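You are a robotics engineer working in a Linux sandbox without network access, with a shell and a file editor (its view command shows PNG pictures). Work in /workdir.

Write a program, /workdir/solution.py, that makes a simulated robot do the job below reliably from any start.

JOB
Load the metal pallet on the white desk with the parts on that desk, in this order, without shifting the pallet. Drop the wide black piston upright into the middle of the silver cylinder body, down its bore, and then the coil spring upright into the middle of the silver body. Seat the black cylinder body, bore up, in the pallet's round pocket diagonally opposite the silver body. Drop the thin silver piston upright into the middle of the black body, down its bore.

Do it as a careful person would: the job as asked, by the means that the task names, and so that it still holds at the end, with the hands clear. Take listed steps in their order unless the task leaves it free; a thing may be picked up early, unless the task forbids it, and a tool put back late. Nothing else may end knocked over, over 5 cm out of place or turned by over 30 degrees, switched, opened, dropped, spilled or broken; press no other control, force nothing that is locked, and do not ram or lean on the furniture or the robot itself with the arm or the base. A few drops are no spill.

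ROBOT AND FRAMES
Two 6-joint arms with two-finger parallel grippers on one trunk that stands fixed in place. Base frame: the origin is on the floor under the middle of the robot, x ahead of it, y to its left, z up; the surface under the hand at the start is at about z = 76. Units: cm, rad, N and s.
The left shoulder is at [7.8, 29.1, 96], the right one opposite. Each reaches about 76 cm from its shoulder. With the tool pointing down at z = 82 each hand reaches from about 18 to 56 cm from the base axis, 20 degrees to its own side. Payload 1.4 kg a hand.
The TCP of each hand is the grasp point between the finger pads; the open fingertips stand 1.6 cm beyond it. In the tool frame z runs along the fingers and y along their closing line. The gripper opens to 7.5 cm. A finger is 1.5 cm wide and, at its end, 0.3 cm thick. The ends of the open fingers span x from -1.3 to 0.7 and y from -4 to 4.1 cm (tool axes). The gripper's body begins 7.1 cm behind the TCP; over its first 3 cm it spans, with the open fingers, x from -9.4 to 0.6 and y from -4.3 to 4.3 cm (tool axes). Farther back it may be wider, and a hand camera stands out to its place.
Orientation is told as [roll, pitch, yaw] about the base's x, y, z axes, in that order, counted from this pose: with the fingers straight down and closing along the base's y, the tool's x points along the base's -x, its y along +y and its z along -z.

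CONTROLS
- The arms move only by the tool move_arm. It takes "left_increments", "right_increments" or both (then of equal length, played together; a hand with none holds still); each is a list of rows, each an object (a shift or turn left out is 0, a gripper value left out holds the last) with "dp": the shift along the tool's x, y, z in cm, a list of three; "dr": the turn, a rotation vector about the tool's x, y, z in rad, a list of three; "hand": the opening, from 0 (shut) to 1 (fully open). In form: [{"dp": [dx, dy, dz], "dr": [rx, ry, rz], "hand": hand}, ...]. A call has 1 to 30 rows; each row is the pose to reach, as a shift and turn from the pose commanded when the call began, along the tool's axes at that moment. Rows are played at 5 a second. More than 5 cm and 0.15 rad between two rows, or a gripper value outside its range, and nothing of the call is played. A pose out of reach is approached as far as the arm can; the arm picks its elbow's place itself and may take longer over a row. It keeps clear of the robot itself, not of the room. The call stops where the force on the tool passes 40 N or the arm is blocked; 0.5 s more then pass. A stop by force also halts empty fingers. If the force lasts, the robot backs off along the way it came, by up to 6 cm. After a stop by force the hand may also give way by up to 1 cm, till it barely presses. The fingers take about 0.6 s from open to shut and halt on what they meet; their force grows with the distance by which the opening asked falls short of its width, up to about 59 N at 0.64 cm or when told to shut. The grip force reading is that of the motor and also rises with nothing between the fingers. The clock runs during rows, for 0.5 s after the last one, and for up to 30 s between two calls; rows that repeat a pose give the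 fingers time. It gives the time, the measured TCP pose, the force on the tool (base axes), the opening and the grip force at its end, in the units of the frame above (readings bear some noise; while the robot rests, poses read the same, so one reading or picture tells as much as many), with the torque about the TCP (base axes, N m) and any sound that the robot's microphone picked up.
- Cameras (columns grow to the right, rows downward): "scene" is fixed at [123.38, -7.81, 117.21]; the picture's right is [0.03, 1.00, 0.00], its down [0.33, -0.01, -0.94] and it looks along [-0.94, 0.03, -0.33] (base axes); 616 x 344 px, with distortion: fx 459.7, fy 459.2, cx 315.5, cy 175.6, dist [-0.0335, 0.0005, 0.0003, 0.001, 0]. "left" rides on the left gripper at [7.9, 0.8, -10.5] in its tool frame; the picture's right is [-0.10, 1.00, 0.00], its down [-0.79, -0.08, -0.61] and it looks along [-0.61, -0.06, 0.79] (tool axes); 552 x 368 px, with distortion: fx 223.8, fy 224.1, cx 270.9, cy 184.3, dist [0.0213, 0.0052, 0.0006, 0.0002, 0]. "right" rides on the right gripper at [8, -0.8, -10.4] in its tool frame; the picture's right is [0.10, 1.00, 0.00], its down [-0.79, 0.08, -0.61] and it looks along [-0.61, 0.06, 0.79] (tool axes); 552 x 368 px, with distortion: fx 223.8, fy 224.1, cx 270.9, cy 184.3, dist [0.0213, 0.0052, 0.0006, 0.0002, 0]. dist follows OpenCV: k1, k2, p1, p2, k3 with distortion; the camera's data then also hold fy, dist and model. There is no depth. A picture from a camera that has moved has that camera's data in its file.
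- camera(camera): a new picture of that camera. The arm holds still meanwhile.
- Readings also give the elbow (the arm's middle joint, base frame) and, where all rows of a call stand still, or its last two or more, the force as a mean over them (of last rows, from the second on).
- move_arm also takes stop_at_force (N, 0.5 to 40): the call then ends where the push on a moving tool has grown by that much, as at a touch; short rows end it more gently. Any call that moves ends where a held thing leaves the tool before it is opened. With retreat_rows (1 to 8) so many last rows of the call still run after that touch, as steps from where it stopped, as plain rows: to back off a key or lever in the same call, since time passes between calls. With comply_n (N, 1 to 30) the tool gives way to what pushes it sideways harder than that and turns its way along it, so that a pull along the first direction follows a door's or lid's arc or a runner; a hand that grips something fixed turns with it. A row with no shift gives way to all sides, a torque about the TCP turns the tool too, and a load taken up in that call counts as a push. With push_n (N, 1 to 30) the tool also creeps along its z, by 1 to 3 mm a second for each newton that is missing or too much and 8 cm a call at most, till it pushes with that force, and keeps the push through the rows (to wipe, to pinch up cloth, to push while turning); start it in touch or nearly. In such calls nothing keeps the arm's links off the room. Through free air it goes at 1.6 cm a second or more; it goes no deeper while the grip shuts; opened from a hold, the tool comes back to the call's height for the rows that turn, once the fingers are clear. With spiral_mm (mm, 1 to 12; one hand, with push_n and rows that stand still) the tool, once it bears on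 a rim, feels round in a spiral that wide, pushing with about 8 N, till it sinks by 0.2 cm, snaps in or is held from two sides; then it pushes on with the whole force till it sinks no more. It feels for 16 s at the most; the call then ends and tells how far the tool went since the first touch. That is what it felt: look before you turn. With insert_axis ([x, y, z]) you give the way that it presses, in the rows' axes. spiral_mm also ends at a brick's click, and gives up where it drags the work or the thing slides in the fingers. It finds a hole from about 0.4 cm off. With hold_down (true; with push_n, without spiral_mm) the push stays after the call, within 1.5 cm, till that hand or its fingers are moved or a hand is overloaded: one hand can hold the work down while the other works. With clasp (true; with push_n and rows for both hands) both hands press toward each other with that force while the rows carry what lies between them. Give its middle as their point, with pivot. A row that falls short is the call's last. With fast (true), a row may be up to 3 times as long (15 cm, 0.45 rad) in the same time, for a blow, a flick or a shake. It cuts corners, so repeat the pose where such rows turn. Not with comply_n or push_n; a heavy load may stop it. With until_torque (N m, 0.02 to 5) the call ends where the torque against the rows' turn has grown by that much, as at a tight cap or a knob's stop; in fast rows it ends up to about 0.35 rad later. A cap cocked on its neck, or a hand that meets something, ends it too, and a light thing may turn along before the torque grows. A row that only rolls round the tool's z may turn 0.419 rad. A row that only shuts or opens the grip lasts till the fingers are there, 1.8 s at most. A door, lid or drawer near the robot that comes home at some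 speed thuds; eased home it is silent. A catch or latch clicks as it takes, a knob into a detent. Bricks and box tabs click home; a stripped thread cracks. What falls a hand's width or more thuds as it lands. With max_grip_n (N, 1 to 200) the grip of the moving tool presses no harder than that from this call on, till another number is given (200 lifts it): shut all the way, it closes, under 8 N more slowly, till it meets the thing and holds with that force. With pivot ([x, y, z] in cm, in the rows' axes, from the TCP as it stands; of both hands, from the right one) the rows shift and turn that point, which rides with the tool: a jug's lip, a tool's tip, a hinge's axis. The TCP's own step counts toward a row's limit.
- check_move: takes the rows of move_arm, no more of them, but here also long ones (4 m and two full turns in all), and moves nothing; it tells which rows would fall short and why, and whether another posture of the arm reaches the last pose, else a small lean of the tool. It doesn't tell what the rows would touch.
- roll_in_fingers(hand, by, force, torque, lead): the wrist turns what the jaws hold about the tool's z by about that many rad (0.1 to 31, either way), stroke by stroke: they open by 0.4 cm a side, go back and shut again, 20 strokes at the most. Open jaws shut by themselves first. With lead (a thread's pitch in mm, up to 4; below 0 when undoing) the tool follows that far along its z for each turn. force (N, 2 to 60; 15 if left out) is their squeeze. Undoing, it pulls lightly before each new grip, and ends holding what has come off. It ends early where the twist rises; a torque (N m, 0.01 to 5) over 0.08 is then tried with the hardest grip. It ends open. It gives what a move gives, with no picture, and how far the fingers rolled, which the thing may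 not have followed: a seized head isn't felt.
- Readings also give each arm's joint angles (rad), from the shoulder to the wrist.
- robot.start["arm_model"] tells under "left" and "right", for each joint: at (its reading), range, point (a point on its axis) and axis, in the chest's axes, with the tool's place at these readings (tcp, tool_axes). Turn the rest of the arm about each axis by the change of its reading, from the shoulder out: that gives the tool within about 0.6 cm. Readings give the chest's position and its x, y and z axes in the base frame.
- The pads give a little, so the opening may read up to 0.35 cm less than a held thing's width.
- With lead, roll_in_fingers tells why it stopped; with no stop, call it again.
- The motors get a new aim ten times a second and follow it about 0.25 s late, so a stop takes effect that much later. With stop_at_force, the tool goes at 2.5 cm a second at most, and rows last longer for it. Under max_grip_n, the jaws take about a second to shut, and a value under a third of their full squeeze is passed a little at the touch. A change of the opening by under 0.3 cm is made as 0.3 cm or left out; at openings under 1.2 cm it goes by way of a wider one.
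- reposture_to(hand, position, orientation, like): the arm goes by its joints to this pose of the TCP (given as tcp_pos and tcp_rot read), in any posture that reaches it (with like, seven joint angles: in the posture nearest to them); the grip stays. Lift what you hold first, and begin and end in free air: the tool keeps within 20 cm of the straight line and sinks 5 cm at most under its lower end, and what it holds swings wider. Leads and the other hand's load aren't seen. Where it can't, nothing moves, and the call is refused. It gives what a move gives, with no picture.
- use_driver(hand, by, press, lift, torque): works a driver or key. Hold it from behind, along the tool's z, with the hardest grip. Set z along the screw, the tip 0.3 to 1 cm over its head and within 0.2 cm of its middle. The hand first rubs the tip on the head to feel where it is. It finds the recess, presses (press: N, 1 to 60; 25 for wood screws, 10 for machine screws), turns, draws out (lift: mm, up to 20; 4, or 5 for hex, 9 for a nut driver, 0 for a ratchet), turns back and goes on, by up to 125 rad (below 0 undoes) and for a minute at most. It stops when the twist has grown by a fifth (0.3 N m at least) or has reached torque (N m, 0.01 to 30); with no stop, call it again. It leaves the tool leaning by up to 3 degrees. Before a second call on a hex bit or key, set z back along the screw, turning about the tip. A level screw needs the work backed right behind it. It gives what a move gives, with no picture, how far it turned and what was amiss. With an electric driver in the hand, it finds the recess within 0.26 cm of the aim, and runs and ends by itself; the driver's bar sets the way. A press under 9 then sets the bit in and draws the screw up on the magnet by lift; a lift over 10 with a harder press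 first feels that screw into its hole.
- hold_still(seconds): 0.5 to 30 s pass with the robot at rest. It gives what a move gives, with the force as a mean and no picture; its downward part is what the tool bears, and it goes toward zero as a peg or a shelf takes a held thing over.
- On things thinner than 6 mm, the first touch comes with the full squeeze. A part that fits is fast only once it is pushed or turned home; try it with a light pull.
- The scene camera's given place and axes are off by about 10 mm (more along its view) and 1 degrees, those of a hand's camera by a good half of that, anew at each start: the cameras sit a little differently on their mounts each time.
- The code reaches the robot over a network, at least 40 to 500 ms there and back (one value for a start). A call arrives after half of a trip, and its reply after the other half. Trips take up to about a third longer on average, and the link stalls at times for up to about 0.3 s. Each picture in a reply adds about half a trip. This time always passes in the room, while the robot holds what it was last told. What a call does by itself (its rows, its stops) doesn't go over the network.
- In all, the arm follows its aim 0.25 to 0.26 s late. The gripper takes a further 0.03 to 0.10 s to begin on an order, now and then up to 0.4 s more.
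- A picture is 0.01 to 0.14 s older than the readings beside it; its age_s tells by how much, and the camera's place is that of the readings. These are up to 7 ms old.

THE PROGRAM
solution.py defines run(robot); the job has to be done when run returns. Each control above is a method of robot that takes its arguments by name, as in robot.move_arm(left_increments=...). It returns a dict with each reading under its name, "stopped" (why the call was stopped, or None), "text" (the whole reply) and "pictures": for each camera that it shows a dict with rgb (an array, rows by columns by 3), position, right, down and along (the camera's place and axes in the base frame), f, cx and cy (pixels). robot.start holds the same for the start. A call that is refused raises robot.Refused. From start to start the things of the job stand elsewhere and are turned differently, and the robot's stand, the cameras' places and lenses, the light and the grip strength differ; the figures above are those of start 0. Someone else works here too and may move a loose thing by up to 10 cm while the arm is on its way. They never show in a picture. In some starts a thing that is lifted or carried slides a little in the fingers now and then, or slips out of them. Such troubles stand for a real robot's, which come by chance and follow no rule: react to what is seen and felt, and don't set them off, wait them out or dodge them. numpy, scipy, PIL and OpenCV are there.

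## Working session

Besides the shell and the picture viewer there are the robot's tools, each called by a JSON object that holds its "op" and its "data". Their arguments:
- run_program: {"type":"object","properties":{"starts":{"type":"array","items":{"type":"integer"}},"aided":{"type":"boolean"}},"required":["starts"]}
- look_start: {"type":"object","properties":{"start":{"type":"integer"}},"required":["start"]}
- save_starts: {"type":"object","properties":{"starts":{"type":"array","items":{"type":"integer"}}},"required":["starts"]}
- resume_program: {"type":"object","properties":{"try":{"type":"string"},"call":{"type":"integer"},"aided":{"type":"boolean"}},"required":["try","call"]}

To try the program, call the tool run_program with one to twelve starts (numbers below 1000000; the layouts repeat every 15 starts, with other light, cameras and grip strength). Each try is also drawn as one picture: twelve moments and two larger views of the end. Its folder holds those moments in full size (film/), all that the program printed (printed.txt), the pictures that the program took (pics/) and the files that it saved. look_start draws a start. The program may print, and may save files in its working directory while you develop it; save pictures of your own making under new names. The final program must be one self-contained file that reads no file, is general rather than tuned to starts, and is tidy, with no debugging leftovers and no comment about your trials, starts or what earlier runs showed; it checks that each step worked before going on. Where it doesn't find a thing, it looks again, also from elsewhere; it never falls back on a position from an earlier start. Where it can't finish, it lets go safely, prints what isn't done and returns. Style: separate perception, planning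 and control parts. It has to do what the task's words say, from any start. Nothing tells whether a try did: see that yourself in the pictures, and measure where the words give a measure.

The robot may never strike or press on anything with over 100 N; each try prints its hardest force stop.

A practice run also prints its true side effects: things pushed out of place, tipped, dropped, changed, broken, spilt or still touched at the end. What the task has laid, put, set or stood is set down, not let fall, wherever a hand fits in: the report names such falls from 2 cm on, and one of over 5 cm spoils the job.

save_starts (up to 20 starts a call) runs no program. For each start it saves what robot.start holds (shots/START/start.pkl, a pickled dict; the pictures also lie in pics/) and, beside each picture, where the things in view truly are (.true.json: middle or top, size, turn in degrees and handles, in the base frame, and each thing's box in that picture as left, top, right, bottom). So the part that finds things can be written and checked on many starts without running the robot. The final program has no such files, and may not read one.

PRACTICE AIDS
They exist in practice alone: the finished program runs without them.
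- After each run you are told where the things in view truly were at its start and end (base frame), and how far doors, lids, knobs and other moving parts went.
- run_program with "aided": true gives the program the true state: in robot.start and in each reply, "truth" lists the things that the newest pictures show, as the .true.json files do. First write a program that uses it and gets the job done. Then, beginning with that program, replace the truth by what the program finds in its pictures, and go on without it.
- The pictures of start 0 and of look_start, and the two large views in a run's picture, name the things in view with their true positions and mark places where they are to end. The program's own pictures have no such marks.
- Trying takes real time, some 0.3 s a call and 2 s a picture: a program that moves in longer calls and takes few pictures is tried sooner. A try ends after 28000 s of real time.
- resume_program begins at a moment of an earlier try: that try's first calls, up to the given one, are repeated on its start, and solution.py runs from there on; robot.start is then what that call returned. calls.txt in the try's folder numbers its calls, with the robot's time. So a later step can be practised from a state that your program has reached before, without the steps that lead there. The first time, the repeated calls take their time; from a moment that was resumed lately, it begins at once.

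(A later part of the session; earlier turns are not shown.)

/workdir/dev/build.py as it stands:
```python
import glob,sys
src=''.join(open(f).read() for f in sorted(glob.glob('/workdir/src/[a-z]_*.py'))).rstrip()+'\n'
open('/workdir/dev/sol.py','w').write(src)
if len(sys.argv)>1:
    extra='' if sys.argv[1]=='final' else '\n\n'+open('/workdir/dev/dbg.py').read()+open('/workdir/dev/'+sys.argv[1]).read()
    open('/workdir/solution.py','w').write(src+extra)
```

```bash
cd /workdir; cat src/c_perception.py src/d_estimation.py
```

```text
# ======================================================================================================================
# Perception
# ======================================================================================================================

class Picture:
    """A picture in grey, with its lens and the pose that was read for its camera."""

    def __init__(self, data):
        self.grey = data["rgb"].astype(np.float32).mean(axis=2)
        self.read_pose = pose(data["position"], orthonormal(np.array([data["right"], data["down"], data["along"]]).T))
        self.focal = np.array([data["f"], data.get("fy", data["f"])], np.float32)
        self.centre = np.array([data["cx"], data["cy"]], np.float32)
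        self.distortion = [float(term) for term in data.get("dist", [0] * 5)]
        self.smooth = cv2.GaussianBlur(self.grey, (0, 0), 0.6)
        self.grain = max(0.5, float(np.median(np.abs(cv2.Laplacian(self.grey, cv2.CV_32F)))) / 3)
        self.slopes = {}

    def project(self, points):
        depth = np.maximum(points[..., 2], 0.5)
        x, y = points[..., 0] / depth, points[..., 1] / depth
        k1, k2, p1, p2, k3 = self.distortion
        r = np.minimum(x * x + y * y, 4)
        gain = 1 + r * (k1 + r * (k2 + r * k3))
        bent = [x * gain + 2 * p1 * x * y + p2 * (r + 2 * x * x), y * gain + 2 * p2 * x * y + p1 * (r + 2 * y * y)]
        return np.stack(bent, axis=-1) * self.focal + self.centre

    def contains(self, pixels, border=4):
        return ((pixels > border) & (pixels < np.array(self.grey.shape[::-1]) - 1 - border)).all(axis=-1)

    def tones(self, points):
        """The brightness at those of the points that lie in the picture."""
        column, row = self.project(points)[self.contains(self.project(points))].round().astype(int).T
        return self.smooth[row, column]

    def slope_at(self, pixels, blur):
        """The brightness gradient, levelled so that every clear edge has about length 1."""
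        if blur not in self.slopes:
            smooth = cv2.GaussianBlur(self.grey, (0, 0), blur)
            slope = np.dstack([cv2.Sobel(smooth, cv2.CV_32F, 1, 0), cv2.Sobel(smooth, cv2.CV_32F, 0, 1)]) / 8
            size = np.linalg.norm(slope, axis=2)
            reach = np.ones((2 * int(blur + 0.5) + 1,) * 2, np.uint8)
            slope /= (cv2.dilate(size, reach) + (1.5 + self.grain) / blur)[..., None]
            slope[[0, -1]] = slope[:, [0, -1]] = 0
            self.slopes[blur] = slope
        height, width = self.grey.shape
        index = (pixels + 0.5).astype(np.int32)
        return self.slopes[blur][np.clip(index[..., 1], 0, height - 1), np.clip(index[..., 0], 0, width - 1)]

    def find_edges(self, pixels, normals, reach, shine=0.0):
        """For each pixel, the offset along its normal to the best step from dark to bright, and that step's size."""
        offsets = np.arange(-reach - 0.75, reach + 0.76, 0.25)
        along = np.c_[-normals[:, 1], normals[:, 0]]
        profile = 0
        for side in (-0.8, 0, 0.8):
            grid = ((pixels + side * along)[:, None] + offsets[:, None] * normals[:, None]).astype(np.float32)
            profile = profile + cv2.remap(self.smooth, grid, None, cv2.INTER_LINEAR, borderMode=cv2.BORDER_REPLICATE) / 3
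        rise = profile[:, 4:] - profile[:, :-4]
        rise = cv2.GaussianBlur(rise, (5, 1), 1.0, borderType=cv2.BORDER_REPLICATE)
        rise = np.maximum(rise, -shine * rise) if shine else rise
        before, middle, after = rise[:, :-2], rise[:, 1:-1], rise[:, 2:]
        offsets = offsets[3:-3]
        peaks = (middle >= before) & (middle > after) & (middle > 0)
        merit = np.where(peaks, np.sqrt(np.abs(middle)) * np.exp(-(offsets / reach) ** 2), 0)
        best = merit.argmax(axis=1)
        before, middle, after, merit = (a[np.arange(len(best)), best] for a in (before, middle, after, merit))
        fraction = 0.5 * (before - after) / np.minimum(before - 2 * middle + after, -1e-6)
        return offsets[best] + 0.25 * np.clip(fraction, -1, 1), np.where(merit > 0, middle, 0)


@dataclass
class Fit:
    """A thing's pose in a camera's frame, as measured in one picture."""
    pose: np.ndarray
    information: np.ndarray = None    # of a twist of that pose, from the picture alone
    pull: np.ndarray = None           # the information times the twist that the picture alone asks for
    quality: float = 0.0              # the share of the expected edges that were found
    support: float = 0.0              # the weight of the expected edges

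    def is_missing(self, quality, support):
        """Whether enough of the thing should be in sight, and yet it isn't seen."""
        return self.quality < quality and self.support > support


@dataclass
class Screen:
    """A solid that hides edges behind it. A backdrop also confuses the edges that are seen against it."""
    solid: Solid
    pose: np.ndarray
    margin: float
    backdrop: bool = False


class Matcher:
    """Lays a shape on a picture, leaving out the edges that the screens spoil."""

    def __init__(self, picture, shape, screens=()):
        self.picture, self.shape, self.screens = picture, shape, screens

    def in_sight(self, points, backdrops=True):
        nearest, confusing = np.full(len(points), np.inf), np.zeros(len(points), bool)
        for screen in self.screens:
            back = inverse(screen.pose)
            entry = screen.solid.entry(back[:3, 3], carry(back, points), screen.margin)
            confusing[entry < nearest] = screen.backdrop and backdrops
            nearest = np.minimum(nearest, entry)
        return (nearest > 1) & ~confusing

    def contrast(self, place):
        """The shape's brightness over that of the ground round it, and the share of that ground that is even."""
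        inside = carry(place, np.vstack([(a.corners + a.corners.mean(axis=0)) / 2 for a in self.shape.solids]))
        radius = max(np.linalg.norm(solid.corners[:, :2], axis=1).max() for solid in self.shape.solids)
        ground = at_height(np.vstack([circle(radius + 0.6), circle(radius + 1.3)]), 0)
        for solid in self.shape.solids:
            ground = ground[np.isinf(solid.entry(inverse(place)[:3, 3], ground, 0.25))]
        ground = carry(place, ground)
        inside, ground = self.picture.tones(inside), self.picture.tones(ground[self.in_sight(ground, backdrops=False)])
        if min(len(inside), len(ground)) < 5:
            return 0.0, 0.0
        usual = max(np.median(ground), 1.0)
        return np.median(inside) / usual, np.mean(np.abs(ground / usual - 1) < 0.15)

    def edges(self, place, cropped=True):
        """The visible edge points with their pixels, the normals toward their brighter sides and their weights."""
        points, tangents, brighter, weights = self.shape.seen_from(inverse(place)[:3, 3])
        seen = carry(place, points)
        pixels = self.picture.project(seen)
        keep = self.picture.contains(pixels) & (seen[:, 2] > 2) & self.in_sight(seen) if cropped else slice(None)
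        along, across = (self.picture.project(carry(place, points + 0.01 * a)) - pixels for a in (tangents, brighter))
        normals = unit(np.c_[-along[:, 1], along[:, 0]])
        normals *= np.sign((normals * across).sum(axis=1))[:, None]
        length = np.linalg.norm(along, axis=1) * seen[:, 2] / (0.01 * self.picture.focal[0])
        weights = weights * np.clip(2 * length, 0.2, 1)
        return points[keep], pixels[keep], normals[keep], weights[keep]

    def jacobian(self, place, points):
        """How the points' pixels move with a twist of the place: points x 2 x 6."""
        seen = carry(place, points)
        lens = np.zeros((len(points), 2, 3))
        lens[:, [0, 1], [0, 1]] = 1
        lens[:, :, 2] = -seen[:, :2] / seen[:, 2:]
        rate = (lens * self.picture.focal[:, None] / seen[:, 2, None, None]) @ place[:3, :3]
        return np.concatenate([rate, np.cross(points[:, None], rate)], axis=2)

    def scores(self, pixels, normals, weights, blur):
        """How well each set of pixels lies on edges."""
        signed = (normals * weights[:, None] / weights.sum()).astype(np.float32)
        rise = (self.picture.slope_at(pixels, blur) * signed).sum(axis=2)
        return (np.maximum(rise, -self.shape.shine * rise) if self.shape.shine else rise).sum(axis=1)

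    def scan(self, base, points, attitudes, blur, count=6):
        """The best few distinct places of the shape, out of all the points and attitudes in the base frame."""
        middles = carry(base, points + 0.8 * Z)
        keep = self.picture.contains(self.picture.project(middles)) & (middles[:, 2] > 6)
        points = points[keep][self.in_sight(middles[keep], backdrops=False)]
        tiles = (points // 14 @ [1, 100, 0]).astype(int)
        bare, found = Matcher(self.picture, self.shape), []
        for tile in np.unique(tiles):
            spots = points[tiles == tile]
            centre = spots.mean(axis=0)
            shifts = ((spots - centre) @ base[:3, :3].T).astype(np.float32)
            for axes in attitudes:
                place = base @ pose(centre, axes)
                edge, _, normals, weights = bare.edges(place, cropped=False)
                thin = slice(None, None, 1 + len(edge) // 90)
                pixels = self.picture.project(carry(place, edge[thin]).astype(np.float32) + shifts[:, None])
                scores = self.scores(pixels, normals[thin], weights[thin], blur)
                found += [(scores[i], pose(spots[i], axes)) for i in np.argsort(-scores)[:25]]
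        chosen = []
        for _, place in sorted(found, key=lambda item: -item[0])[:400]:
            if all(np.abs(twist_between(place, other) * sigmas(1, 4)).max() > 1.2 for other in chosen):
                chosen.append(place)
        return [base @ place for place in chosen[:count]]

    def explore(self, guess, covariance, count=3):
        """The best few places within the covariance round the guess, by a narrowing random search."""
        points, pixels, normals, weights = self.edges(guess)
        if len(points) < 8:
            return []
        thin = slice(None, None, 1 + len(points) // 130)
        points, pixels, normals, weights = points[thin], pixels[thin], normals[thin], weights[thin]
        root = np.linalg.cholesky(covariance)
        motion = (self.jacobian(guess, points) @ root).reshape(-1, 6)
        _, spread, directions = np.linalg.svd(motion / np.sqrt(len(points)), full_matrices=False)
        if spread[0] < 0.4:
            return [guess]
        motion = (motion @ directions.T).astype(np.float32)
        size = np.linalg.norm(pixels.std(axis=0))
        random = np.random.default_rng(0)
        samples = 1.3 * random.standard_normal((int(np.clip(40 * spread[0] * spread[1], 300, 6000)), 6))
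        samples[:, 2:] *= 0.6
        for blur in [b for b in (3.0, 2.0, 1.4) if b < min(spread[0], size / 5)] + [1.0, 1.0]:
            shifts = (samples.astype(np.float32) @ motion.T).reshape(len(samples), -1, 2)
            scores = self.scores(pixels + shifts, normals, weights, blur)
            ranked = samples[np.argsort(0.003 * (samples ** 2).sum(axis=1) - scores)[:40]]
            noise = random.standard_normal((1000, 6)) * np.minimum(0.6 * blur / (spread + 1e-9), 0.6)
            samples = np.vstack([ranked, np.tile(ranked, (25, 1)) + noise])
        chosen = []
        for sample in ranked:
            if all(np.linalg.norm((sample - other) * spread) > 2 for other in chosen):
                chosen.append(sample)
        return [guess @ moved(root @ directions.T @ sample) for sample in chosen[:count]]

    def refine(self, start, guess, covariance):
        """Robust Gauss-Newton on the edges. A seventh unknown is the amount by which bright areas bleed into dark."""
        place, prior = start, np.linalg.inv(covariance)
        for reach in (3.0, 2.0, 1.5, 1.5):
            points, pixels, normals, weights = self.edges(place)
            if len(points) < 8:
                return Fit(place)
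            offsets, steps = self.picture.find_edges(pixels, normals, reach, self.shape.shine)
            clear = steps ** 2 / (steps ** 2 + (2 + 1.2 * self.picture.grain) ** 2)
            rows = np.c_[np.einsum("ij,ijk->ik", normals, self.jacobian(place, points)), np.ones(len(points))]
            variance = 0.3 ** 2 * max(1.0, weights.sum() / 25)
            update = np.zeros(7)
            for _ in range(5):
                misses = offsets - rows @ update
                trust = weights * clear / (1 + (misses / (0.3 * reach)) ** 2) / variance
                normal, right = (rows.T * trust) @ rows, rows.T @ (trust * offsets)
                normal[6, 6] += 1 / 0.2 ** 2
                information = normal[:6, :6] - np.outer(normal[6, :6], normal[6, :6]) / normal[6, 6]
                pull = right[:6] - normal[6, :6] * right[6] / normal[6, 6]
                twist = np.linalg.solve(information + prior, pull + prior @ twist_between(place, guess))
                update = np.r_[twist, (right[6] - normal[6, :6] @ twist) / normal[6, 6]]
            place = place @ moved(twist)
        found = weights * clear * np.exp(-((offsets - rows @ update) / 0.8) ** 2)
        return Fit(place, information, pull - information @ twist, found.sum() / weights.sum(), weights.sum())

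    def fit(self, guess, covariance):
        fits = [self.refine(start, guess, covariance) for start in self.explore(guess, covariance)]
        return max(fits, key=lambda fit: fit.quality, default=Fit(guess))


# ======================================================================================================================
# Estimation
# ======================================================================================================================

JOINTS = [0, 1, 3, 4, 5, 6]    # the readings list seven joints, of which the third is fixed
TOOL_DOWN = np.diag([-1.0, 1.0, -1.0])


class Kinematics:
    """The arm as its maker describes it."""

    def __init__(self, start, side):
        model = start["arm_model"][side]
        chest = pose(start["chest position"], np.array(start["chest axes"]).T)
        self.zero = np.array(model["at"])[JOINTS]
        self.low, self.high = np.array(model["range"])[JOINTS].T
        self.points = carry(chest, np.array(model["point"])[JOINTS])
        self.axes = unit(np.array(model["axis"])[JOINTS]) @ chest[:3, :3].T
        self.tool = chest @ pose(model["tcp"], orthonormal(np.array(model["tool_axes"]).T))

    def chain(self, joints):
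        """The tool's pose, and a point and the direction of each joint's axis."""
        turn, shift = np.eye(3), np.zeros(3)
        points, axes = np.empty((2, 6, 3))
        for i, angle in enumerate(joints - self.zero):
            points[i], axes[i] = turn @ self.points[i] + shift, turn @ self.axes[i]
            turn = turn @ rotation(self.axes[i] * angle)
            shift = points[i] - turn @ self.points[i]
        return pose(shift, turn) @ self.tool, points, axes

    def forward(self, joints):
        return self.chain(joints)[0]

    def solve(self, target, joints):
        """Joint angles for the target, from these on; None if they aren't found within the joints' ranges."""
        for _ in range(40):
            tool, points, axes = self.chain(joints)
            error = np.r_[target[:3, 3] - tool[:3, 3], 20 * turn_of(target[:3, :3] @ tool[:3, :3].T)]
            if np.abs(error).max() < 1e-3:
                return joints
            rates = np.hstack([np.cross(axes, tool[:3, 3] - points), 20 * axes])
            step = np.linalg.solve(rates @ rates.T + 0.05 * np.eye(6), rates @ error)
            joints = np.clip(joints + step * min(1, 0.4 / np.abs(step).max()), self.low, self.high)
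            joints[2] = max(joints[2], 0.28)
        return None

    def gravity(self, joints):
        """The rough torque of the links' weight on each joint, in N m."""
        tool, points, axes = self.chain(joints)
        links = ((1.2, (points[1] + points[2]) / 2, 2), (1.0, (points[2] + points[3]) / 2, 3), (0.4, points[3], 3),
                 (0.4, points[5], 5), (0.6, carry(tool, [-4.3, 0, -11]), 6))
        torque = np.zeros(6)
        for mass, centre, count in links:
            lever = centre - points[:count]
            torque[:count] += 0.0981 * mass * (axes[:count, 1] * lever[:, 0] - axes[:count, 0] * lever[:, 1])
        return torque


class Belief:
    """A Gaussian over named blocks of unknowns."""

    def __init__(self):
        self.mean, self.covariance, self.blocks = np.zeros(0), np.zeros((0, 0)), {}

    def reset(self, name, sigma, mean=0.0):
        if name not in self.blocks:
            self.blocks[name] = len(self.mean) + np.arange(len(sigma))
            self.mean, self.covariance = np.pad(self.mean, (0, len(sigma))), np.pad(self.covariance, (0, len(sigma)))
        self.fade(name, 0.0, sigma)
        self.mean[self.blocks[name]] = mean

    def fade(self, name, keep, sigma):
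        """Keeps a share of what is known of a block and adds noise to it."""
        block = self.blocks[name]
        self.mean[block] *= keep
        self.covariance[block] *= keep
        self.covariance[:, block] *= keep
        self.covariance[block, block] += np.square(sigma)

    def value(self, name):
        return self.mean[self.blocks[name]]

    def linearise(self, function, names):
        """The pose that the function gives, and how its twist depends on the unknowns of the named blocks."""
        centre, rates = function(), np.zeros((6, len(self.mean)))
        for index in np.unique(np.concatenate([self.blocks[name] for name in names])):
            self.mean[index] += 1e-5
            rates[:, index] = twist_between(centre, function()) / 1e-5
            self.mean[index] -= 1e-5
        return centre, rates

    def absorb(self, function, names, fit):
        """The iterated Kalman update for a fit of the pose that the function gives."""
        before = self.mean.copy()
        for _ in range(3):
            centre, rates = self.linearise(function, names)
            cross = self.covariance @ rates.T
            gain = cross @ np.linalg.inv(np.eye(6) + fit.information @ rates @ cross)
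            miss = twist_between(centre, fit.pose)
            self.mean = before + gain @ (fit.pull + fit.information @ (miss + rates @ (self.mean - before)))
            if np.abs(miss * sigmas(1, 20)).max() < 0.2:
                break
        self.covariance -= gain @ fit.information @ cross.T
        self.covariance = (self.covariance + self.covariance.T) / 2

    def redefine(self, name, rates, sigma):
        """Makes a block the linear function of the unknowns that the rates give, plus noise."""
        block = self.blocks[name]
        change = np.eye(len(self.mean))
        change[block] = rates
        self.covariance = change @ self.covariance @ change.T
        self.covariance[block, block] += np.square(sigma)
        self.mean[block] = 0


class ArmState:
    """Turns an arm's readings into its true pose: the joints have offsets, sag under load and have some play."""
    PLAY = np.array([0.0024, 0, 0, 0, 0.001, 0.001])
    JITTER = sigmas(0.035, 0.0015)

    def __init__(self, belief, start, side):
        self.belief, self.side, self.kinematics = belief, side, Kinematics(start, side)
        self.blocks = [(side, name) for name in ("offset", "sag", "tip", "jitter")]
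        belief.reset((side, "offset"), [0.03] * 6)
        belief.reset((side, "sag"), [1e-6, 0.002, 0.002, 0.008, 0.008, 0.008], [0, 0.0015, 0.0015, 0.012, 0.012, 0.012])
        belief.reset((side, "tip"), sigmas(0.1, 0.004))
        belief.reset((side, "jitter"), self.JITTER)
        self.joints, self.lag = np.array(start[side + "_joint angles"])[JOINTS], np.zeros(6)
        self.take(start)

    def take(self, reading):
        roll, pitch, yaw = reading[self.side + "_tcp_rot"]
        self.read_pose = pose(reading[self.side + "_tcp_pos"],
                              rotation(yaw * Z) @ rotation(pitch * Y) @ rotation(roll * X) @ TOOL_DOWN)
        self.width = reading[self.side + "_gripper_width"]
        rounded = np.array(reading[self.side + "_joint angles"])[JOINTS]
        joints = self.kinematics.solve(self.read_pose, rounded)    # the pose is read more finely than the joints
        joints = rounded if joints is None else joints
        travel = np.linalg.norm(joints - self.joints)
        if travel > 0.002:
            keep = 0.95 * np.exp(-travel / 0.3)
            self.belief.fade((self.side, "jitter"), keep, self.JITTER * np.sqrt(1 - keep ** 2))
        self.lag = np.clip(self.lag + joints - self.joints, -self.PLAY, self.PLAY)
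        self.joints, self.torque = joints, self.kinematics.gravity(joints)

    def error(self, torque):
        return self.belief.value((self.side, "offset")) + self.belief.value((self.side, "sag")) * torque - self.lag

    def flange_to_tool(self):
        return moved(self.belief.value((self.side, "tip")) + self.belief.value((self.side, "jitter")))

    def tool(self):
        return self.kinematics.forward(self.joints + self.error(self.torque)) @ self.flange_to_tool()

    def joints_for(self, target, seed=None):
        """The joint readings at which the tool would truly be at the target; None if it is out of reach."""
        flange = target @ inverse(self.flange_to_tool())
        true = self.kinematics.solve(flange, (self.joints if seed is None else seed) + self.error(self.torque))
        return None if true is None else true - self.error(self.kinematics.gravity(true))


class World:
    """Where everything is. Each frame hangs on a parent (None: the base) by a fixed pose and an unknown twist."""

    def __init__(self, start):
        self.belief, self.frames = Belief(), {}
        self.arms = {side: ArmState(self.belief, start, side) for side in ("left", "right")}
        self.set(("scene", "camera"), None, Picture(start["pictures"]["scene"]).read_pose, sigmas(1.0, 0.018))
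        for side, arm in self.arms.items():
            mount = inverse(arm.read_pose) @ Picture(start["pictures"][side]).read_pose
            self.set((side, "camera"), side, mount, sigmas(0.45, 0.008))

    def set(self, name, parent, place, sigma):
        self.frames[name] = parent, place
        self.belief.reset(name, sigma)

    def parent(self, name):
        return self.frames[name][0] if name in self.frames else None

    def take(self, reading):
        for arm in self.arms.values():
            arm.take(reading)

    def is_held(self, name):
        return self.parent(name) in self.arms

    def lineage(self, name):
        return [] if name is None else [name] + self.lineage(self.parent(name))

    def path(self, name, base):
        """The frames from the nearest common ancestor down to the name, and those down to the base."""
        one, other = self.lineage(name), self.lineage(base)
        return [a for a in one[::-1] if a not in other], [a for a in other[::-1] if a not in one]

    def pose(self, name, base=None):
        ends = []
        for frames in self.path(name, base):
            end = np.eye(4)
            for frame in frames:
                end = end @ (self.arms[frame].tool() if frame in self.arms
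                             else self.frames[frame][1] @ moved(self.belief.value(frame)))
            ends.append(end)
        return inverse(ends[1]) @ ends[0]

    def blocks(self, name, base):
        frames = sum(self.path(name, base), [])
        return sum((self.arms[frame].blocks if frame in self.arms else [frame] for frame in frames), [])

    def predict(self, name, base):
        """The name's pose in the base's frame, and the covariance of its twist."""
        centre, rates = self.belief.linearise(lambda: self.pose(name, base), self.blocks(name, base))
        return centre, rates @ self.belief.covariance @ rates.T + np.diag(sigmas(1e-3, 1e-4) ** 2)

    def surprise(self, name, base, place):
        """By how many standard deviations a roughly measured pose differs from the predicted one."""
        guess, covariance = self.predict(name, base)
        miss = twist_between(guess, place)
        return np.sqrt(miss @ np.linalg.solve(covariance + np.diag(sigmas(0.15, 0.015) ** 2), miss))

    def absorb(self, name, base, fit):
        self.belief.absorb(lambda: self.pose(name, base), self.blocks(name, base), fit)

    def hand_over(self, name, parent, sigma):
        """Hangs a frame on another parent without moving it."""
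        centre, rates = self.belief.linearise(lambda: self.pose(name, parent), self.blocks(name, parent))
        self.frames[name] = parent, centre
        self.belief.redefine(name, rates, sigma)
```

```bash
cd /workdir; cat src/e_planning.py src/f_control.py
```

```text
# ======================================================================================================================
# Planning
# ======================================================================================================================

FULL_OPENING = 7.5
SAFE_HEIGHT = DESK_Z + 11      # of a tool that travels
CARRY_HEIGHT = DESK_Z + 7.2    # of a part's foot over the pallet
DESK_MIDDLE = np.array([56.0, 0, DESK_Z])
PAD_POINT = np.array([-0.05, 0, 1.0])    # where a part's axis is to cross the pads
CAMERA_BLOCK = box((6.6, -2.2, -13.0), (9.4, 2.2, -10.0))
PARKED = np.array([0.1, 0.2, 1.5, 1.3, 1.57, 0])


def attitude(heading, pitch):
    """The tool's axes with the closing line level and the fingers leaning toward the heading by the pitch."""
    return rotation(heading * Z) @ rotation(-pitch * Y) @ TOOL_DOWN


def heading_of(tool):
    return np.arctan2(-tool[0, 1], tool[1, 1])


def level(heading):
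    return np.array([np.cos(heading), np.sin(heading), 0])


def bearing(arm, point):
    return np.arctan2(*(point - arm.kinematics.points[0])[1::-1])


def grip_pose(part, foot, heading, pitch):
    axes = attitude(heading, pitch)
    tip_drop = (axes @ (PAD_POINT - FINGER_OUTLINE[1:3]).T)[2].max()
    return pose(foot + (part.grip_height + tip_drop) * Z - axes @ PAD_POINT, axes)


def fingertip_height(tool):
    return carry(tool, FINGER_OUTLINE[1:3])[:, 2].min()


def opening_for(part):
    return min(FULL_OPENING, part.grip_width + 2.0)


def between(a, b, share):
    return pose(a[:3, 3] + share * (b[:3, 3] - a[:3, 3]), a[:3, :3] @ rotation(share * turn_of(a[:3, :3].T @ b[:3, :3])))


def comfortable(arm, target, seed=None, bend=0.45):
    """Joint readings for the target that keep off the joints' limits and bend the elbow that much, or None."""
    if seed is None:
        seed = np.array([-bearing(arm, target[:3, 3]), 0.9, 1.3, 0.5, 1.57, 0])
    joints = arm.joints_for(target, seed)
    if joints is None or joints[2] < bend:
        return None
    return joints if ((joints > arm.kinematics.low + 0.04) & (joints < arm.kinematics.high - 0.04)).all() else None


class Clearance:
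    """How near a hand comes to the desk and to some things."""

    def __init__(self, world, things, width):
        shape = gripper_shape(width)
        self.hand = shape.solids + [CAMERA_BLOCK]
        self.probes = np.vstack([shape.edges[::2, :3]] + [solid.corners for solid in self.hand])
        self.obstacles = [Solid(carry(world.pose(thing), solid.corners)) for thing in things for solid in thing.shape.solids]
        self.corners = np.vstack([solid.corners for solid in self.obstacles])

    def at(self, tool):
        probes, corners = carry(tool, self.probes), carry(inverse(tool), self.corners)
        return min([probes[:, 2].min() - DESK_Z] + [solid.distance(probes).min() for solid in self.obstacles]
                   + [solid.distance(corners).min() for solid in self.hand])

    def hides(self, eye, point):
        return any(solid.entry(eye, point[None], 0.2)[0] < 1 for solid in self.obstacles)


@dataclass
class Plan:
    cost: float
    side: str
    origin: np.ndarray
    pitch: float
    pick_heading: float
    place_heading: float
    tilt: float


def posture_cost(arm, tool, clearance, lift):
    """How ill an arm suits a pose that it comes down to from some way above; inf if it can't or mustn't be there."""
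    low = comfortable(arm, tool)
    high = None if low is None else comfortable(arm, shifted(tool, lift * Z), low)
    if high is None:
        return np.inf
    gap = min(clearance.at(tool), clearance.at(shifted(tool, 1.5 * Z)))
    if gap < 0.15:
        return np.inf
    return 4 * max(0, 1.15 - min(low[2], high[2])) ** 2 + 6 * max(0, 0.5 - gap)


def best_heading(arm, point, cost_of):
    costs = []
    for swing in (0, 0.2, -0.2, 0.4, -0.4, 0.65, -0.65, 0.9, -0.9, 1.2, -1.2):
        if costs and min(costs)[0] <= 0.5 * swing ** 2:
            break
        heading = bearing(arm, point) + swing
        costs.append((cost_of(heading) + 0.5 * swing ** 2, heading))
    return min(costs)


def entry_pose(held, mouth, heading, tilt):
    """The tool's pose that puts the held part's foot at the mouth, with its far edge lowered by the tilt."""
    axis = held[:3, 2]
    upright = attitude(heading, np.arctan2(-axis[0], -axis[2]))
    axes = rotation(tilt * np.cross(Z, level(heading))) @ upright
    return pose(mouth - axes @ held[:3, 3], axes)


def plan_transfer(world, part, mouth, tilt, others):
    """The arm, pitch and headings with which to take a standing part to the mouth of a hole; None if there are none."""
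    foot = world.pose(part)[:3, 3]
    picking, placing = Clearance(world, others, opening_for(part)), Clearance(world, others, part.grip_width + 1)
    best = Plan(np.inf, "", foot, 0, 0, 0, 0)
    for pitch in np.radians([39, 35, 43, 30, 46, 49, 25, 52, 20, 54, 15]):
        held = inverse(grip_pose(part, np.zeros(3), 0, pitch))
        for side, arm in world.arms.items():
            def pick_cost(heading):
                tool = grip_pose(part, foot, heading, pitch)
                hidden = picking.hides(carry(tool, world.pose((side, "camera"), side)[:3, 3]), foot + 0.3 * Z)
                return posture_cost(arm, tool, picking, 6.0) + 1.5 * hidden

            cost = 4 * (pitch - 0.65) ** 2
            if cost < best.cost:
                extra, pick_heading = best_heading(arm, foot, pick_cost)
                cost += extra
            for lean in sorted({tilt, 0.5 * tilt, 0.0}, reverse=True):
                so_far = cost + 5 * (tilt - lean)
                if so_far < best.cost:
                    extra, place_heading = best_heading(arm, mouth, lambda heading: posture_cost(
                        arm, entry_pose(held, mouth, heading, lean), placing, 3.0))
                    if so_far + extra < best.cost:
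                        best = Plan(so_far + extra, side, foot, pitch, pick_heading, place_heading, lean)
    return best if best.side else None


def viewpoint(world, side, point, swing, elevation, distance):
    """Joint readings from which the hand's camera sees the point below the fingers, about as asked; or None."""
    arm = world.arms[side]
    heading = bearing(arm, point) + swing
    eye_in_tool = world.pose((side, "camera"), side)[:3, 3]
    for retreat in range(20):
        angle, away = elevation - 0.025 * retreat, distance + 0.7 * retreat
        axes = attitude(heading, 1.22 - angle)
        eye = point + away * (np.sin(angle) * Z - np.cos(angle) * level(heading))
        tool = pose(eye - axes @ eye_in_tool, axes)
        joints = comfortable(arm, shifted(tool, max(0, SAFE_HEIGHT - tool[2, 3]) * Z), bend=0.72)
        if joints is not None:
            return joints
    return None


def lookouts(centre):
    """Points on the desk from over which to search: the centre, then two rings round it."""
    spots = np.vstack([centre[:2], circle(10, centre[:2], 4), circle(22, centre[:2], 6)])
    return list(at_height(np.clip(spots, [34, -24], [76, 30]), DESK_Z))


# ======================================================================================================================
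# Control
# ======================================================================================================================

class Trouble(Exception):
    """Something went wrong that the motion at hand can't put right."""


class Hand:
    """Drives one arm. Its joints trail their command by their friction, so each is led by that much."""
    FRICTION = np.array([3, 14, 6, 5, 4, 4.5]) / 1000
    NOTICEABLE = np.array([1.5, 2, 2, 3, 3, 3]) / 1000
    STIFFNESS = np.array([80, 80, 80, 10, 10, 10])    # N m per rad
    WAG = 0.04 * np.outer([1, 0, -1, 0] * 2, [0, 0, 0, 0, 1, 0])

    def __init__(self, robot, world, side):
        self.robot, self.world, self.side, self.arm = robot, world, side, world.arms[side]
        self.command, self.aim = self.arm.read_pose, self.arm.joints
        self.bias = np.zeros(6)

    def tool(self):
        return self.arm.tool()

    def play(self, path, width=None, **options):
        """Sends the joints along a path of commands, in rows that are as short as the robot wants them."""
        poses, last = [], self.aim
        for joints in path:
            step = twist_between(self.arm.kinematics.forward(last), self.arm.kinematics.forward(joints))
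            count = 1 + int(max(np.linalg.norm(step[:3]) / 3, np.linalg.norm(step[3:]) / 0.1,
                                np.abs(joints - last).max() / 0.1))
            poses += [self.arm.kinematics.forward(last + (joints - last) * (i + 1) / count) for i in range(count)]
            last = joints
        for first in range(0, len(poses), 30):
            twists = [twist_between(self.command, target) for target in poses[first:first + 30]]
            rows = [{"dp": twist[:3].tolist(), "dr": twist[3:].tolist()} for twist in twists]
            if width is not None:
                rows[0]["hand"] = float(np.clip(width / FULL_OPENING, 0, 1))
            try:
                reading = self.robot.move_arm(**{self.side + "_increments": rows}, **options)
            except self.robot.Refused as refusal:
                raise Trouble(f"the {self.side} arm refused a move: {refusal}") from refusal
            self.world.take(reading)
            self.command = poses[first:first + 30][-1]
            if reading["stopped"] or any("out of reach" in key for key in reading):
                self.anchor(reading)
                raise Trouble(f"the {self.side} arm was stopped: {reading['stopped'] or 'out of reach'}")
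        self.aim = last

    def anchor(self, reading):
        """A stop leaves the commanded pose unknown; this commands the arm to where it stands."""
        self.command, self.aim = self.arm.read_pose, self.arm.joints
        with suppress(self.robot.Refused):
            self.world.take(self.robot.reposture_to(
                hand=self.side, position=reading[self.side + "_tcp_pos"], orientation=reading[self.side + "_tcp_rot"],
                like=reading[self.side + "_joint angles"]))

    def set_width(self, width, **options):
        self.play([self.aim] * 3, width, **options)
        return self.arm.width

    def relax(self):
        """Stops pressing."""
        self.play([self.arm.joints + self.bias] * 2)

    def follow(self, path, width=None, learn=True):
        """Takes the joints' readings along a path. A joint that has nowhere to go keeps its lead."""
        commands, lead = [], self.aim - self.arm.joints
        for start, end in zip([self.arm.joints] + path, path):
            drive = np.clip((end - start) / self.NOTICEABLE, -1, 1)
            lead = lead + drive ** 2 * (self.bias + np.sign(drive) * self.FRICTION - lead)
            commands.append(end + lead)
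        self.play(commands + commands[-1:], width)
        if np.abs(path[-1] - self.arm.joints).max() > 0.03:    # a stretched arm swings on for a while
            self.play(commands[-1:] * 5)
        if learn:
            self.bias += 0.3 * drive ** 2 * np.clip(path[-1] - self.arm.joints, -0.01, 0.01)

    def rates(self):
        """How each joint shifts the fingertips and pitches the tool."""
        tool, points, axes = self.arm.kinematics.chain(self.arm.joints + self.arm.error(self.arm.torque))
        return np.c_[np.cross(axes, carry(tool, 2 * Z) - points), axes @ tool[:3, 1]]

    def joint_step(self, shift, tilt=0.0):
        """The joints' share in a short move. The base joint, which has the most play, is left alone."""
        return np.r_[0, np.linalg.solve(self.rates()[1:5].T, np.r_[shift, tilt]), 0]

    def nudge(self, shift, tilt=0.0, learn=True):
        step, count = self.joint_step(shift, tilt), 1 + int(np.linalg.norm(shift) / 0.5)
        self.follow([self.arm.joints + step * (i + 1) / count for i in range(count)], learn=learn)

    def rub(self, shift, ahead, press):
        """Shifts onto a surface and presses on it, then creeps ahead, wagging sideways. Yields after each stroke."""
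        lead = self.bias + np.sign(self.joint_step(ahead - Z)) * self.FRICTION - press * self.rates()[:, 2] / 100 / self.STIFFNESS
        command = self.arm.joints + self.joint_step(shift) + lead
        command[[0, 5]] = self.aim[[0, 5]]
        stride, shares = self.joint_step(0.25 * ahead), np.linspace(0, 1, len(self.WAG) + 1)[1:, None]
        self.play(self.aim + np.minimum(2 * shares, 1) * (command - self.aim) + (shares > 0.5) * self.WAG)
        while True:
            yield
            self.play(command + shares * stride + self.WAG)
            command = command + stride

    def line(self, targets, step):
        path, start = [], self.tool()
        for target in targets:
            twist = twist_between(start, target)
            count = 1 + int(max(np.linalg.norm(twist[:3]) / step, np.linalg.norm(twist[3:]) / 0.08))
            for i in range(count):
                joints = self.arm.joints_for(between(start, target, (i + 1) / count), path[-1] if path else None)
                if joints is None:
                    raise Trouble(f"the {self.side} arm can't reach its aim")
                path.append(joints)
            start = target
        return path

    def go(self, *targets, step=1.5, width=None):
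        """Takes the tool along straight lines."""
        self.follow(self.line(targets, step), width)

    def rise(self, height, step=0.7):
        """Goes up, and back toward the shoulder too where the arm is stretched too far for that."""
        back = -level(bearing(self.arm, self.tool()[:3, 3]))
        targets = [shifted(self.tool(), height * (Z + share * back)) for share in (0, 0.3, 0.6, 1)]
        self.go(next((target for target in targets if self.arm.joints_for(target) is not None), targets[0]), step=step)

    def settle(self, target, tolerance, tries=4):
        """Corrects the fingertips' place until it is within the tolerances (ahead, sideways, up) of the target's."""
        for _ in range(tries):
            miss = carry(target, 2 * Z) - carry(self.tool(), 2 * Z)
            if (np.abs(rotation(-heading_of(target) * Z) @ miss) < tolerance).all():
                return
            if np.linalg.norm(miss[:2]) > 0.7:
                self.go(target)
            else:
                self.nudge(miss, twist_between(self.tool(), target)[4])

    def travel(self, joints, floor, width=None):
        """Goes to a far posture by the joints, keeping the tool above the floor on the way."""
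        if self.tool()[2, 3] < floor - 1:
            self.rise(floor - self.tool()[2, 3], step=1.5)
        path, here, kinematics = [], self.arm.joints, self.arm.kinematics
        floor = min(floor - self.tool()[2, 3] + self.arm.read_pose[2, 3], kinematics.forward(joints)[2, 3])
        for share in np.linspace(0, 1, 3 + int(np.abs(joints - here).max() / 0.1))[1:]:
            point = here + share * (joints - here)
            tool = kinematics.forward(point)
            raised = kinematics.solve(shifted(tool, (floor - tool[2, 3]) * Z), point) if tool[2, 3] < floor - 0.3 else None
            path.append(point if raised is None else raised)
        self.follow(path, width)

    def park(self):
        outward = -1 if self.side == "left" else 1
        self.travel(PARKED * [outward, 1, 1, 1, 1, 1], SAFE_HEIGHT)
```

```bash
cd /workdir; cat src/g_watching.py; cat dev/dbg.py dev/x1.py; cat dev/sm.py
```

```text
# ======================================================================================================================
# Watching
# ======================================================================================================================

ON_DESK = sigmas([2.0, 2.0, 0.02], [0.002, 0.002, 0.1])
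STANDING = sigmas([0.5, 0.5, 0.02], [0.003, 0.003, 1e-4])
NUDGED = sigmas([0.4, 0.4, 1e-3], [1e-4, 1e-4, 1e-4])
SEATED = sigmas([0.04, 0.04, 0.02], 0.003)
COCKED = sigmas([0.3, 0.3, 0.2], [0.1, 0.1, 1e-4])
SLID = sigmas([0.2, 0.02, 0.2], [0.01, 0.08, 1e-4])


def desk_grid(step):
    x, y = np.meshgrid(np.arange(26, 80, step), np.arange(-34, 36, step))
    return at_height(np.c_[x.ravel(), y.ravel()], DESK_Z)


@dataclass
class View:
    source: str
    picture: Picture
    fingers: list
    pallet: np.ndarray = None                        # its pose in the camera's frame, which ties views together
    sightings: dict = field(default_factory=dict)


@dataclass
class Sighting:
    place: np.ndarray    # in the pallet's frame
    quality: float


class Watcher:
    """Takes pictures and keeps the world up to date with them."""

    def __init__(self, robot, world):
        self.robot, self.world = robot, world
        self.known = []

    def snap(self, source, mount=False):
        """Takes a picture and measures the pallet in it; with mount, also how the camera sits on its hand."""
        view = View(source, Picture(self.robot.camera(camera=source)["pictures"][source]), [])
        camera = (source, "camera")
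        if source in self.world.arms:
            gripper = gripper_shape(self.world.arms[source].width)
            if mount:
                fit = Matcher(view.picture, gripper).fit(*self.world.predict(source, camera))
                if fit.quality > 0.6:
                    self.world.absorb(source, camera, Fit(fit.pose, 0.3 * fit.information, 0.3 * fit.pull))
            place, covariance = self.world.predict(source, camera)
            margin = 0.05 + 1.5 * np.sqrt(covariance[1, 1])
            view.fingers = [Screen(solid, place, margin, backdrop=True) for solid in gripper.solids]
        if PALLET not in self.known or self.track(view, PALLET).is_missing(0.3, 90):
            self.seek_pallet(view)
        if PALLET in self.known:
            view.pallet = self.world.pose(PALLET, camera)
        return view

    def matcher(self, view, thing, base):
        """A matcher for the thing in a view, given the base frame's pose in that view."""
        screens, held = list(view.fingers), self.world.is_held(thing)
        for other in self.known:
            if other is not thing:
                place = base @ self.world.pose(other)
                screens += [Screen(solid, place, 0.1, backdrop=held and solid is not PLATE) for solid in other.shape.solids]
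        return Matcher(view.picture, thing.shape, screens)

    def track(self, view, thing, slack=None):
        """Measures a thing near where it is expected in the newest view. With slack, it may have moved that much."""
        camera = (view.source, "camera")
        guess, covariance = self.world.predict(thing, camera)
        matcher = self.matcher(view, thing, self.world.pose(None, camera))
        fit = matcher.fit(guess, 2 * covariance)
        if slack is not None and fit.quality < 0.7:
            other = matcher.fit(guess, 2 * covariance + np.diag(slack ** 2))
            if other.quality > max(fit.quality + 0.25, thing.likeness) and other.support > max(24, 0.7 * fit.support):
                self.world.belief.fade(thing, 1.0, slack)
                fit = other
        if fit.quality >= thing.clarity:
            self.world.absorb(thing, camera, fit)
        return fit

    def look(self, source, part, slack=None):
        return self.track(self.snap(source), part, slack)

    def seek_pallet(self, view):
        """Searches the whole desk for the pallet in the newest view."""
        camera = (view.source, "camera")
        base = self.world.pose(None, camera)
        matcher = Matcher(view.picture, PALLET.shape, view.fingers)
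        covariance = np.diag(sigmas([0.7, 0.7, 1.0], [0.03, 0.03, 0.1]) ** 2)
        turns = [rotation(np.radians(degrees) * Z) for degrees in range(0, 360, 10)]
        fits = [matcher.fit(place, covariance) for place in matcher.scan(base, desk_grid(0.7), turns, 3.0)]
        fits += [matcher.fit(fit.pose @ pose(axes=rotation(np.pi * Z)), 0.1 * covariance) for fit in fits]
        fit = max((fit for fit in fits if fit.support > 80), key=lambda fit: fit.quality, default=Fit(base))
        if fit.quality < PALLET.likeness:
            return
        if PALLET not in self.known or self.world.surprise(PALLET, camera, fit.pose) > 4:
            found = inverse(base) @ fit.pose
            level_pose = pose([*found[:2, 3], DESK_Z], rotation(np.arctan2(found[1, 0], found[0, 0]) * Z))
            self.world.set(PALLET, None, level_pose, 2 * ON_DESK)
        self.know(PALLET)
        self.world.absorb(PALLET, camera, fit)

    def know(self, thing):
        if thing not in self.known:
            self.known.append(thing)

    def forget(self, thing):
        if thing in self.known:
            self.known.remove(thing)

    def stand(self, part, foot):
        """Takes the part to stand upright at about that place."""
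        self.world.set(part, None, pose(foot), STANDING)
        self.know(part)

    def seat(self, step):
        """Takes the step's part to be in its hole. Only the black body is still in sight there."""
        self.world.set(step.part, step.host, pose([*step.centre, step.floor]), SEATED)
        (self.know if step.part is BLACK_BODY else self.forget)(step.part)

    def loose_parts(self):
        return [part for part in PARTS_BY_PLAINNESS if part in self.known and self.world.parent(part) is None]

    def sightings(self, view, part):
        """The places anywhere on the desk at which a view might show the part."""
        if part not in view.sightings:
            base = view.pallet @ inverse(self.world.pose(PALLET))
            matcher = self.matcher(view, part, base)
            view.sightings[part] = []
            for place in matcher.scan(base, desk_grid(0.25), [np.eye(3)], 1.4):
                fit = matcher.fit(place, np.diag(sigmas([0.25, 0.25, 0.05], 0.01) ** 2))
                share = min(1.0, fit.support / (0.7 * matcher.edges(place, cropped=False)[3].sum()))
                tone, evenness = matcher.contrast(fit.pose)
                if part.tone[0] < tone < part.tone[1]:
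                    quality = fit.quality * share * min(1.0, evenness / 0.65)
                    view.sightings[part].append(Sighting(inverse(view.pallet) @ fit.pose, quality))
        return view.sightings[part]

    def likely_places(self, views, part):
        """Places for the part, the best attested first, each with the number of views that show it there."""
        def agree(a, b):
            return np.linalg.norm(a.place[:3, 3] - b.place[:3, 3]) < 1.0

        lists, ranked = [self.sightings(view, part) for view in views], []
        for sighting in sum(lists, []):
            qualities = np.array([max((b.quality for b in found if agree(sighting, b)), default=0) for found in lists])
            evidence = (np.maximum(qualities - part.likeness + 0.15, 0) ** 2).sum() + 0.01 * sighting.quality
            if sighting.quality > part.likeness - 0.15:
                ranked.append((evidence, (qualities >= part.likeness).sum(), self.world.pose(PALLET) @ sighting.place))
        return [item[1:] for item in sorted(ranked, key=lambda item: -item[0])]

    def shows_seated(self, view, step):
        """Whether the step's part stands flat in its pocket. If it sits askew, it is known as a loose part again."""
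        loose_place = self.world.pose(step.part)[:3, 3]
        self.seat(step)
        if self.track(view, step.part, COCKED).quality < step.part.clarity:
            self.stand(step.part, np.r_[loose_place[:2], DESK_Z])
            return False
        place = self.world.pose(step.part, step.host)
        if np.linalg.norm(carry(place, step.part.height * Z) - [*step.centre, step.floor + step.part.height]) > 0.2:
            self.world.hand_over(step.part, None, sigmas(0.02, 0.01))
        return self.world.parent(step.part) is step.host

    def shows_stem(self, view, step):
        """Whether the top of a piston's stem stands in the middle of the step's bore."""
        place = self.world.pose(step.host, (view.source, "camera")) @ pose([*step.centre, step.floor])
        return Matcher(view.picture, STEM_TOP, view.fingers).fit(place, np.diag(sigmas(0.06, 0.001) ** 2)).quality > 0.55

    def bore_glow(self, view, step):
        """How bright the gap round the stem is beside the stem's top. A spring in the gap makes it brighter."""
        place = self.world.pose(step.host, (view.source, "camera"))
        gap, stem = (view.picture.tones(carry(place, at_height(circle(radius, step.centre), step.rim - depth)))
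                     for radius, depth in ((0.65, 0.4), (0.15, 0.1)))
        return gap.sum() / max(stem.sum(), 1.0)


# ---- development hooks
import pickle, time, sys, traceback
np.set_printoptions(linewidth=200,suppress=True,precision=2)
TN={WIDE_PISTON:'wide piston',SPRING:'coil spring',BLACK_BODY:'narrow-bore cylinder body',THIN_PISTON:'thin piston',PALLET:'workpiece pallet'}
REC=[];FITS=[];CUR={'g':1}
def P_(*a):
    if 'out' not in CUR: CUR['out']=open('log.txt','w')
    _print('[%d]'%CUR['robot'].n,*a,file=CUR['out'],flush=True)
_print=print
def print(*a,**k):
    P_('PRINT',*a)
    if not str(a[0]).endswith('is loaded.'): _print(*a,**k)
def near(r): return [t for t in r.get('truth',[]) if t.get('centre',[0])[0]<95]
class Rec:
    def __init__(s,r): s.r=r; s.start=r.start; s.Refused=r.Refused; s.n=0; s.truth={t['name']:t for t in near(r.start)}
    def __getattr__(s,name):
        def f(**kw):
            r=getattr(s.r,name)(**kw); s.n+=1; REC.append((name,kw,r))
            for t in near(r):
                o=s.truth.get(t['name']); job=CUR.get('job'); part=[p for p in TN if TN[p]==t['name']]
                if o and part and name!='camera' and not job.world.is_held(part[0]) and (np.abs(np.subtract(o['centre'],t['centre'])).max()>0.35 or abs(o['tilt']-t['tilt'])>10): P_('TRUTH',t['name'],o['centre'],'->',t['centre'],'tilt',t['tilt'])
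            if name=='camera': CUR['data']=r['pictures'][kw['camera']]
            else: CUR['r']=r
            CUR['fresh']={t['name'] for t in near(r)}; s.truth.update({t['name']:t for t in near(r)})
            if r.get('stopped'): P_('STOP',r['stopped'])
            snd=[(k,v) for k,v in r.items() if 'sound' in k or 'heard' in k]
            if snd: P_('SOUND',snd)
            return r
        return f
def truth_pallet(T):
    c=np.array(T['workpiece pallet']['centre'],float); c[2]=76
    return pose(c,rotation(Z*np.radians(T['workpiece pallet']['yaw'])))
def wrap(cls,name):
    def deco(g):
        f=getattr(cls,name); setattr(cls,name,lambda s,*a,**k:g(f,s,*a,**k))
    return deco
def err_of(world,thing):
    T=CUR['robot'].truth
    if TN[thing] not in CUR.get('fresh',()) or 'workpiece pallet' not in T: return ''
    t=T[TN[thing]]; me=carry(truth_pallet(T),carry(world.pose(thing,PALLET),thing.height/2*Z))
    return ' err %s tilt %s/%.0f'%(((me-t['centre'])*10).round(1),t['tilt'],np.degrees(np.arccos(min(1,world.pose(thing,PALLET)[2,2]))))
@wrap(Watcher,'track')
def _(f,s,view,thing,slack=None):
    source=view.source; cam=(source,'camera'); g,S=s.world.predict(thing,cam); scr=s.matcher(view,thing,s.world.pose(None,cam)).screens; par=s.world.parent(thing)
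    fit=f(s,view,thing,slack); d=twist_between(g,fit.pose)
    FITS.append(dict(n=CUR['robot'].n,data=CUR['data'],name=thing.name,guess=g,cov=S,pose=fit.pose,q=fit.quality,scr=[(a.solid.corners,a.pose,a.margin,a.backdrop) for a in scr],held=par in s.world.arms,source=source,post=s.world.pose(thing,cam),cam=s.world.pose(cam),width=s.world.arms[source].width if source in s.world.arms else 0))
    msg='%s %s q %.2f sup %.0f inn %s'%(source[0],thing.name[:11],fit.quality,fit.support,(d*sigmas(10,1000)).round(1)[:5])
    if thing is not PALLET:
        if par in s.world.arms:
            h=s.world.pose(thing,par); msg+=' held %s ax %s'%(h[:3,3],h[:3,2])
        msg+=err_of(s.world,thing)
    if thing is not PALLET or fit.quality<.55 or CUR.get('v'): P_(msg)
    return fit
@wrap(Watcher,'seek_pallet')
def _(f,s,view):
    f(s,view); P_('SEEK pallet',view.source,PALLET in s.known and s.world.pose(PALLET)[:2,3])
@wrap(Watcher,'sightings')
def _(f,s,view,part):
    new=part not in view.sightings; r=f(s,view,part)
    if new: P_('   sight',view.source[0],part.name[:11],' '.join('%.2f%s'%(a.quality,(s.world.pose(PALLET)@a.place)[:3,3].round(1)) for a in sorted(r,key=lambda a:-a.quality)[:3]))
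    return r
@wrap(Watcher,'know')
def _(f,s,thing):
    f(s,thing)
    if thing is not PALLET: P_('FOUND',thing.name,s.world.pose(thing)[:3,3],err_of(s.world,thing))
@wrap(Watcher,'shows_stem')
def _(f,s,*a):
    r=f(s,*a); P_('stem',r); return r
@wrap(Watcher,'bore_glow')
def _(f,s,*a):
    r=f(s,*a); P_('glow %.2f %.2f'%(r,r/CUR['job'].glow_before)); return r
@wrap(Watcher,'shows_seated')
def _(f,s,*a):
    r=f(s,*a); P_('seated',r); return r
@wrap(Hand,'play')
def _(f,s,path,*a,**k):
    r=f(s,path,*a,**k); st=CUR.get('step'); t=s.tool(); msg='   go n %d z %.2f'%(len(path),t[2,3])
    if st and s.world.parent(st.part)==s.side:
        msg+=' foot %s w %.2f'%((rotation(-heading_of(t)*Z)@(s.world.pose(st.part)[:3,3]-CUR['job'].mouth(st))*10).round(1),s.arm.width)+err_of(s.world,st.part)
    elif st and st.part in s.world.frames and np.linalg.norm(t[:3,3]-s.world.pose(st.part)[:3,3])<4:
        msg+=' pad %s'%((rotation(-heading_of(t)*Z)@(carry(t,PAD_POINT)-s.world.pose(st.part)[:3,3])*10).round(1))
    if CUR.get('g'): P_(msg)
    return r
@wrap(Hand,'set_width')
def _(f,s,w,**k):
    r=f(s,w,**k); P_('width',round(w,2),'->',r,CUR['r'][s.side+'_grasp_force']); return r
@wrap(Job,'load')
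def _(f,s,step): CUR['step']=step; P_('=====',step.part.name); return f(s,step)
@wrap(Job,'feel_in')
def _(f,s,*a):
    r=f(s,*a); P_('FEEL',r); return r
_plan=plan_transfer
def plan_transfer(*a,**k):
    t=time.time(); p=_plan(*a,**k); P_('PLAN',p and {k:(round(float(v),2) if not isinstance(v,str) else v) for k,v in p.__dict__.items() if k!='origin'},'%.1fs'%(time.time()-t)); return p
def main(robot,body):
    r=CUR['robot']=Rec(robot)
    try: body(r)
    except Exception: P_(traceback.format_exc()); traceback.print_exc(file=sys.stdout)
    pickle.dump(dict(start=robot.start,rec=REC,fits=FITS),open('rec.pkl','wb'))
@wrap(Job,'__init__')
def _(f,s,robot): CUR['job']=s; f(s,robot)
def run(robot): main(robot,lambda r:Job(r).run())
import re,glob,sys,pickle,numpy as np
for d in sorted(glob.glob('../runs/'+sys.argv[1]),key=lambda d:(d.split('_')[0],int(d.split('start')[1]))):
    L=open(d+'/log.txt').read(); D=pickle.load(open(d+'/rec.pkl','rb')); T={}
    for n,k,r in D['rec']:
        for t in r.get('truth',[]):
            if t.get('centre',[0])[0]<95: T[t['name']]=t
    z=' '.join('%.1f'%T[n]['centre'][2] for n in ('wide piston','coil spring','narrow-bore cylinder body','thin piston') if n in T)
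    ev=[re.sub(r'\s+',' ',l)[:110] for l in L.splitlines() if re.search(r'TRUTH|STOP|SOUND|FEEL False|stem False|seated False|Traceback|PRINT (?!The .* is loaded)',l) or ('SEEK' in l and not l.startswith('[1]'))]
    g=re.findall(r'glow [\d.]+ ([\d.]+)',L)
    print(d[8:],z,'glow',g[1:2],'; '.join(ev))
```

```bash
cd /workdir/dev; python build.py x1.py
```

```text
(no output)
```

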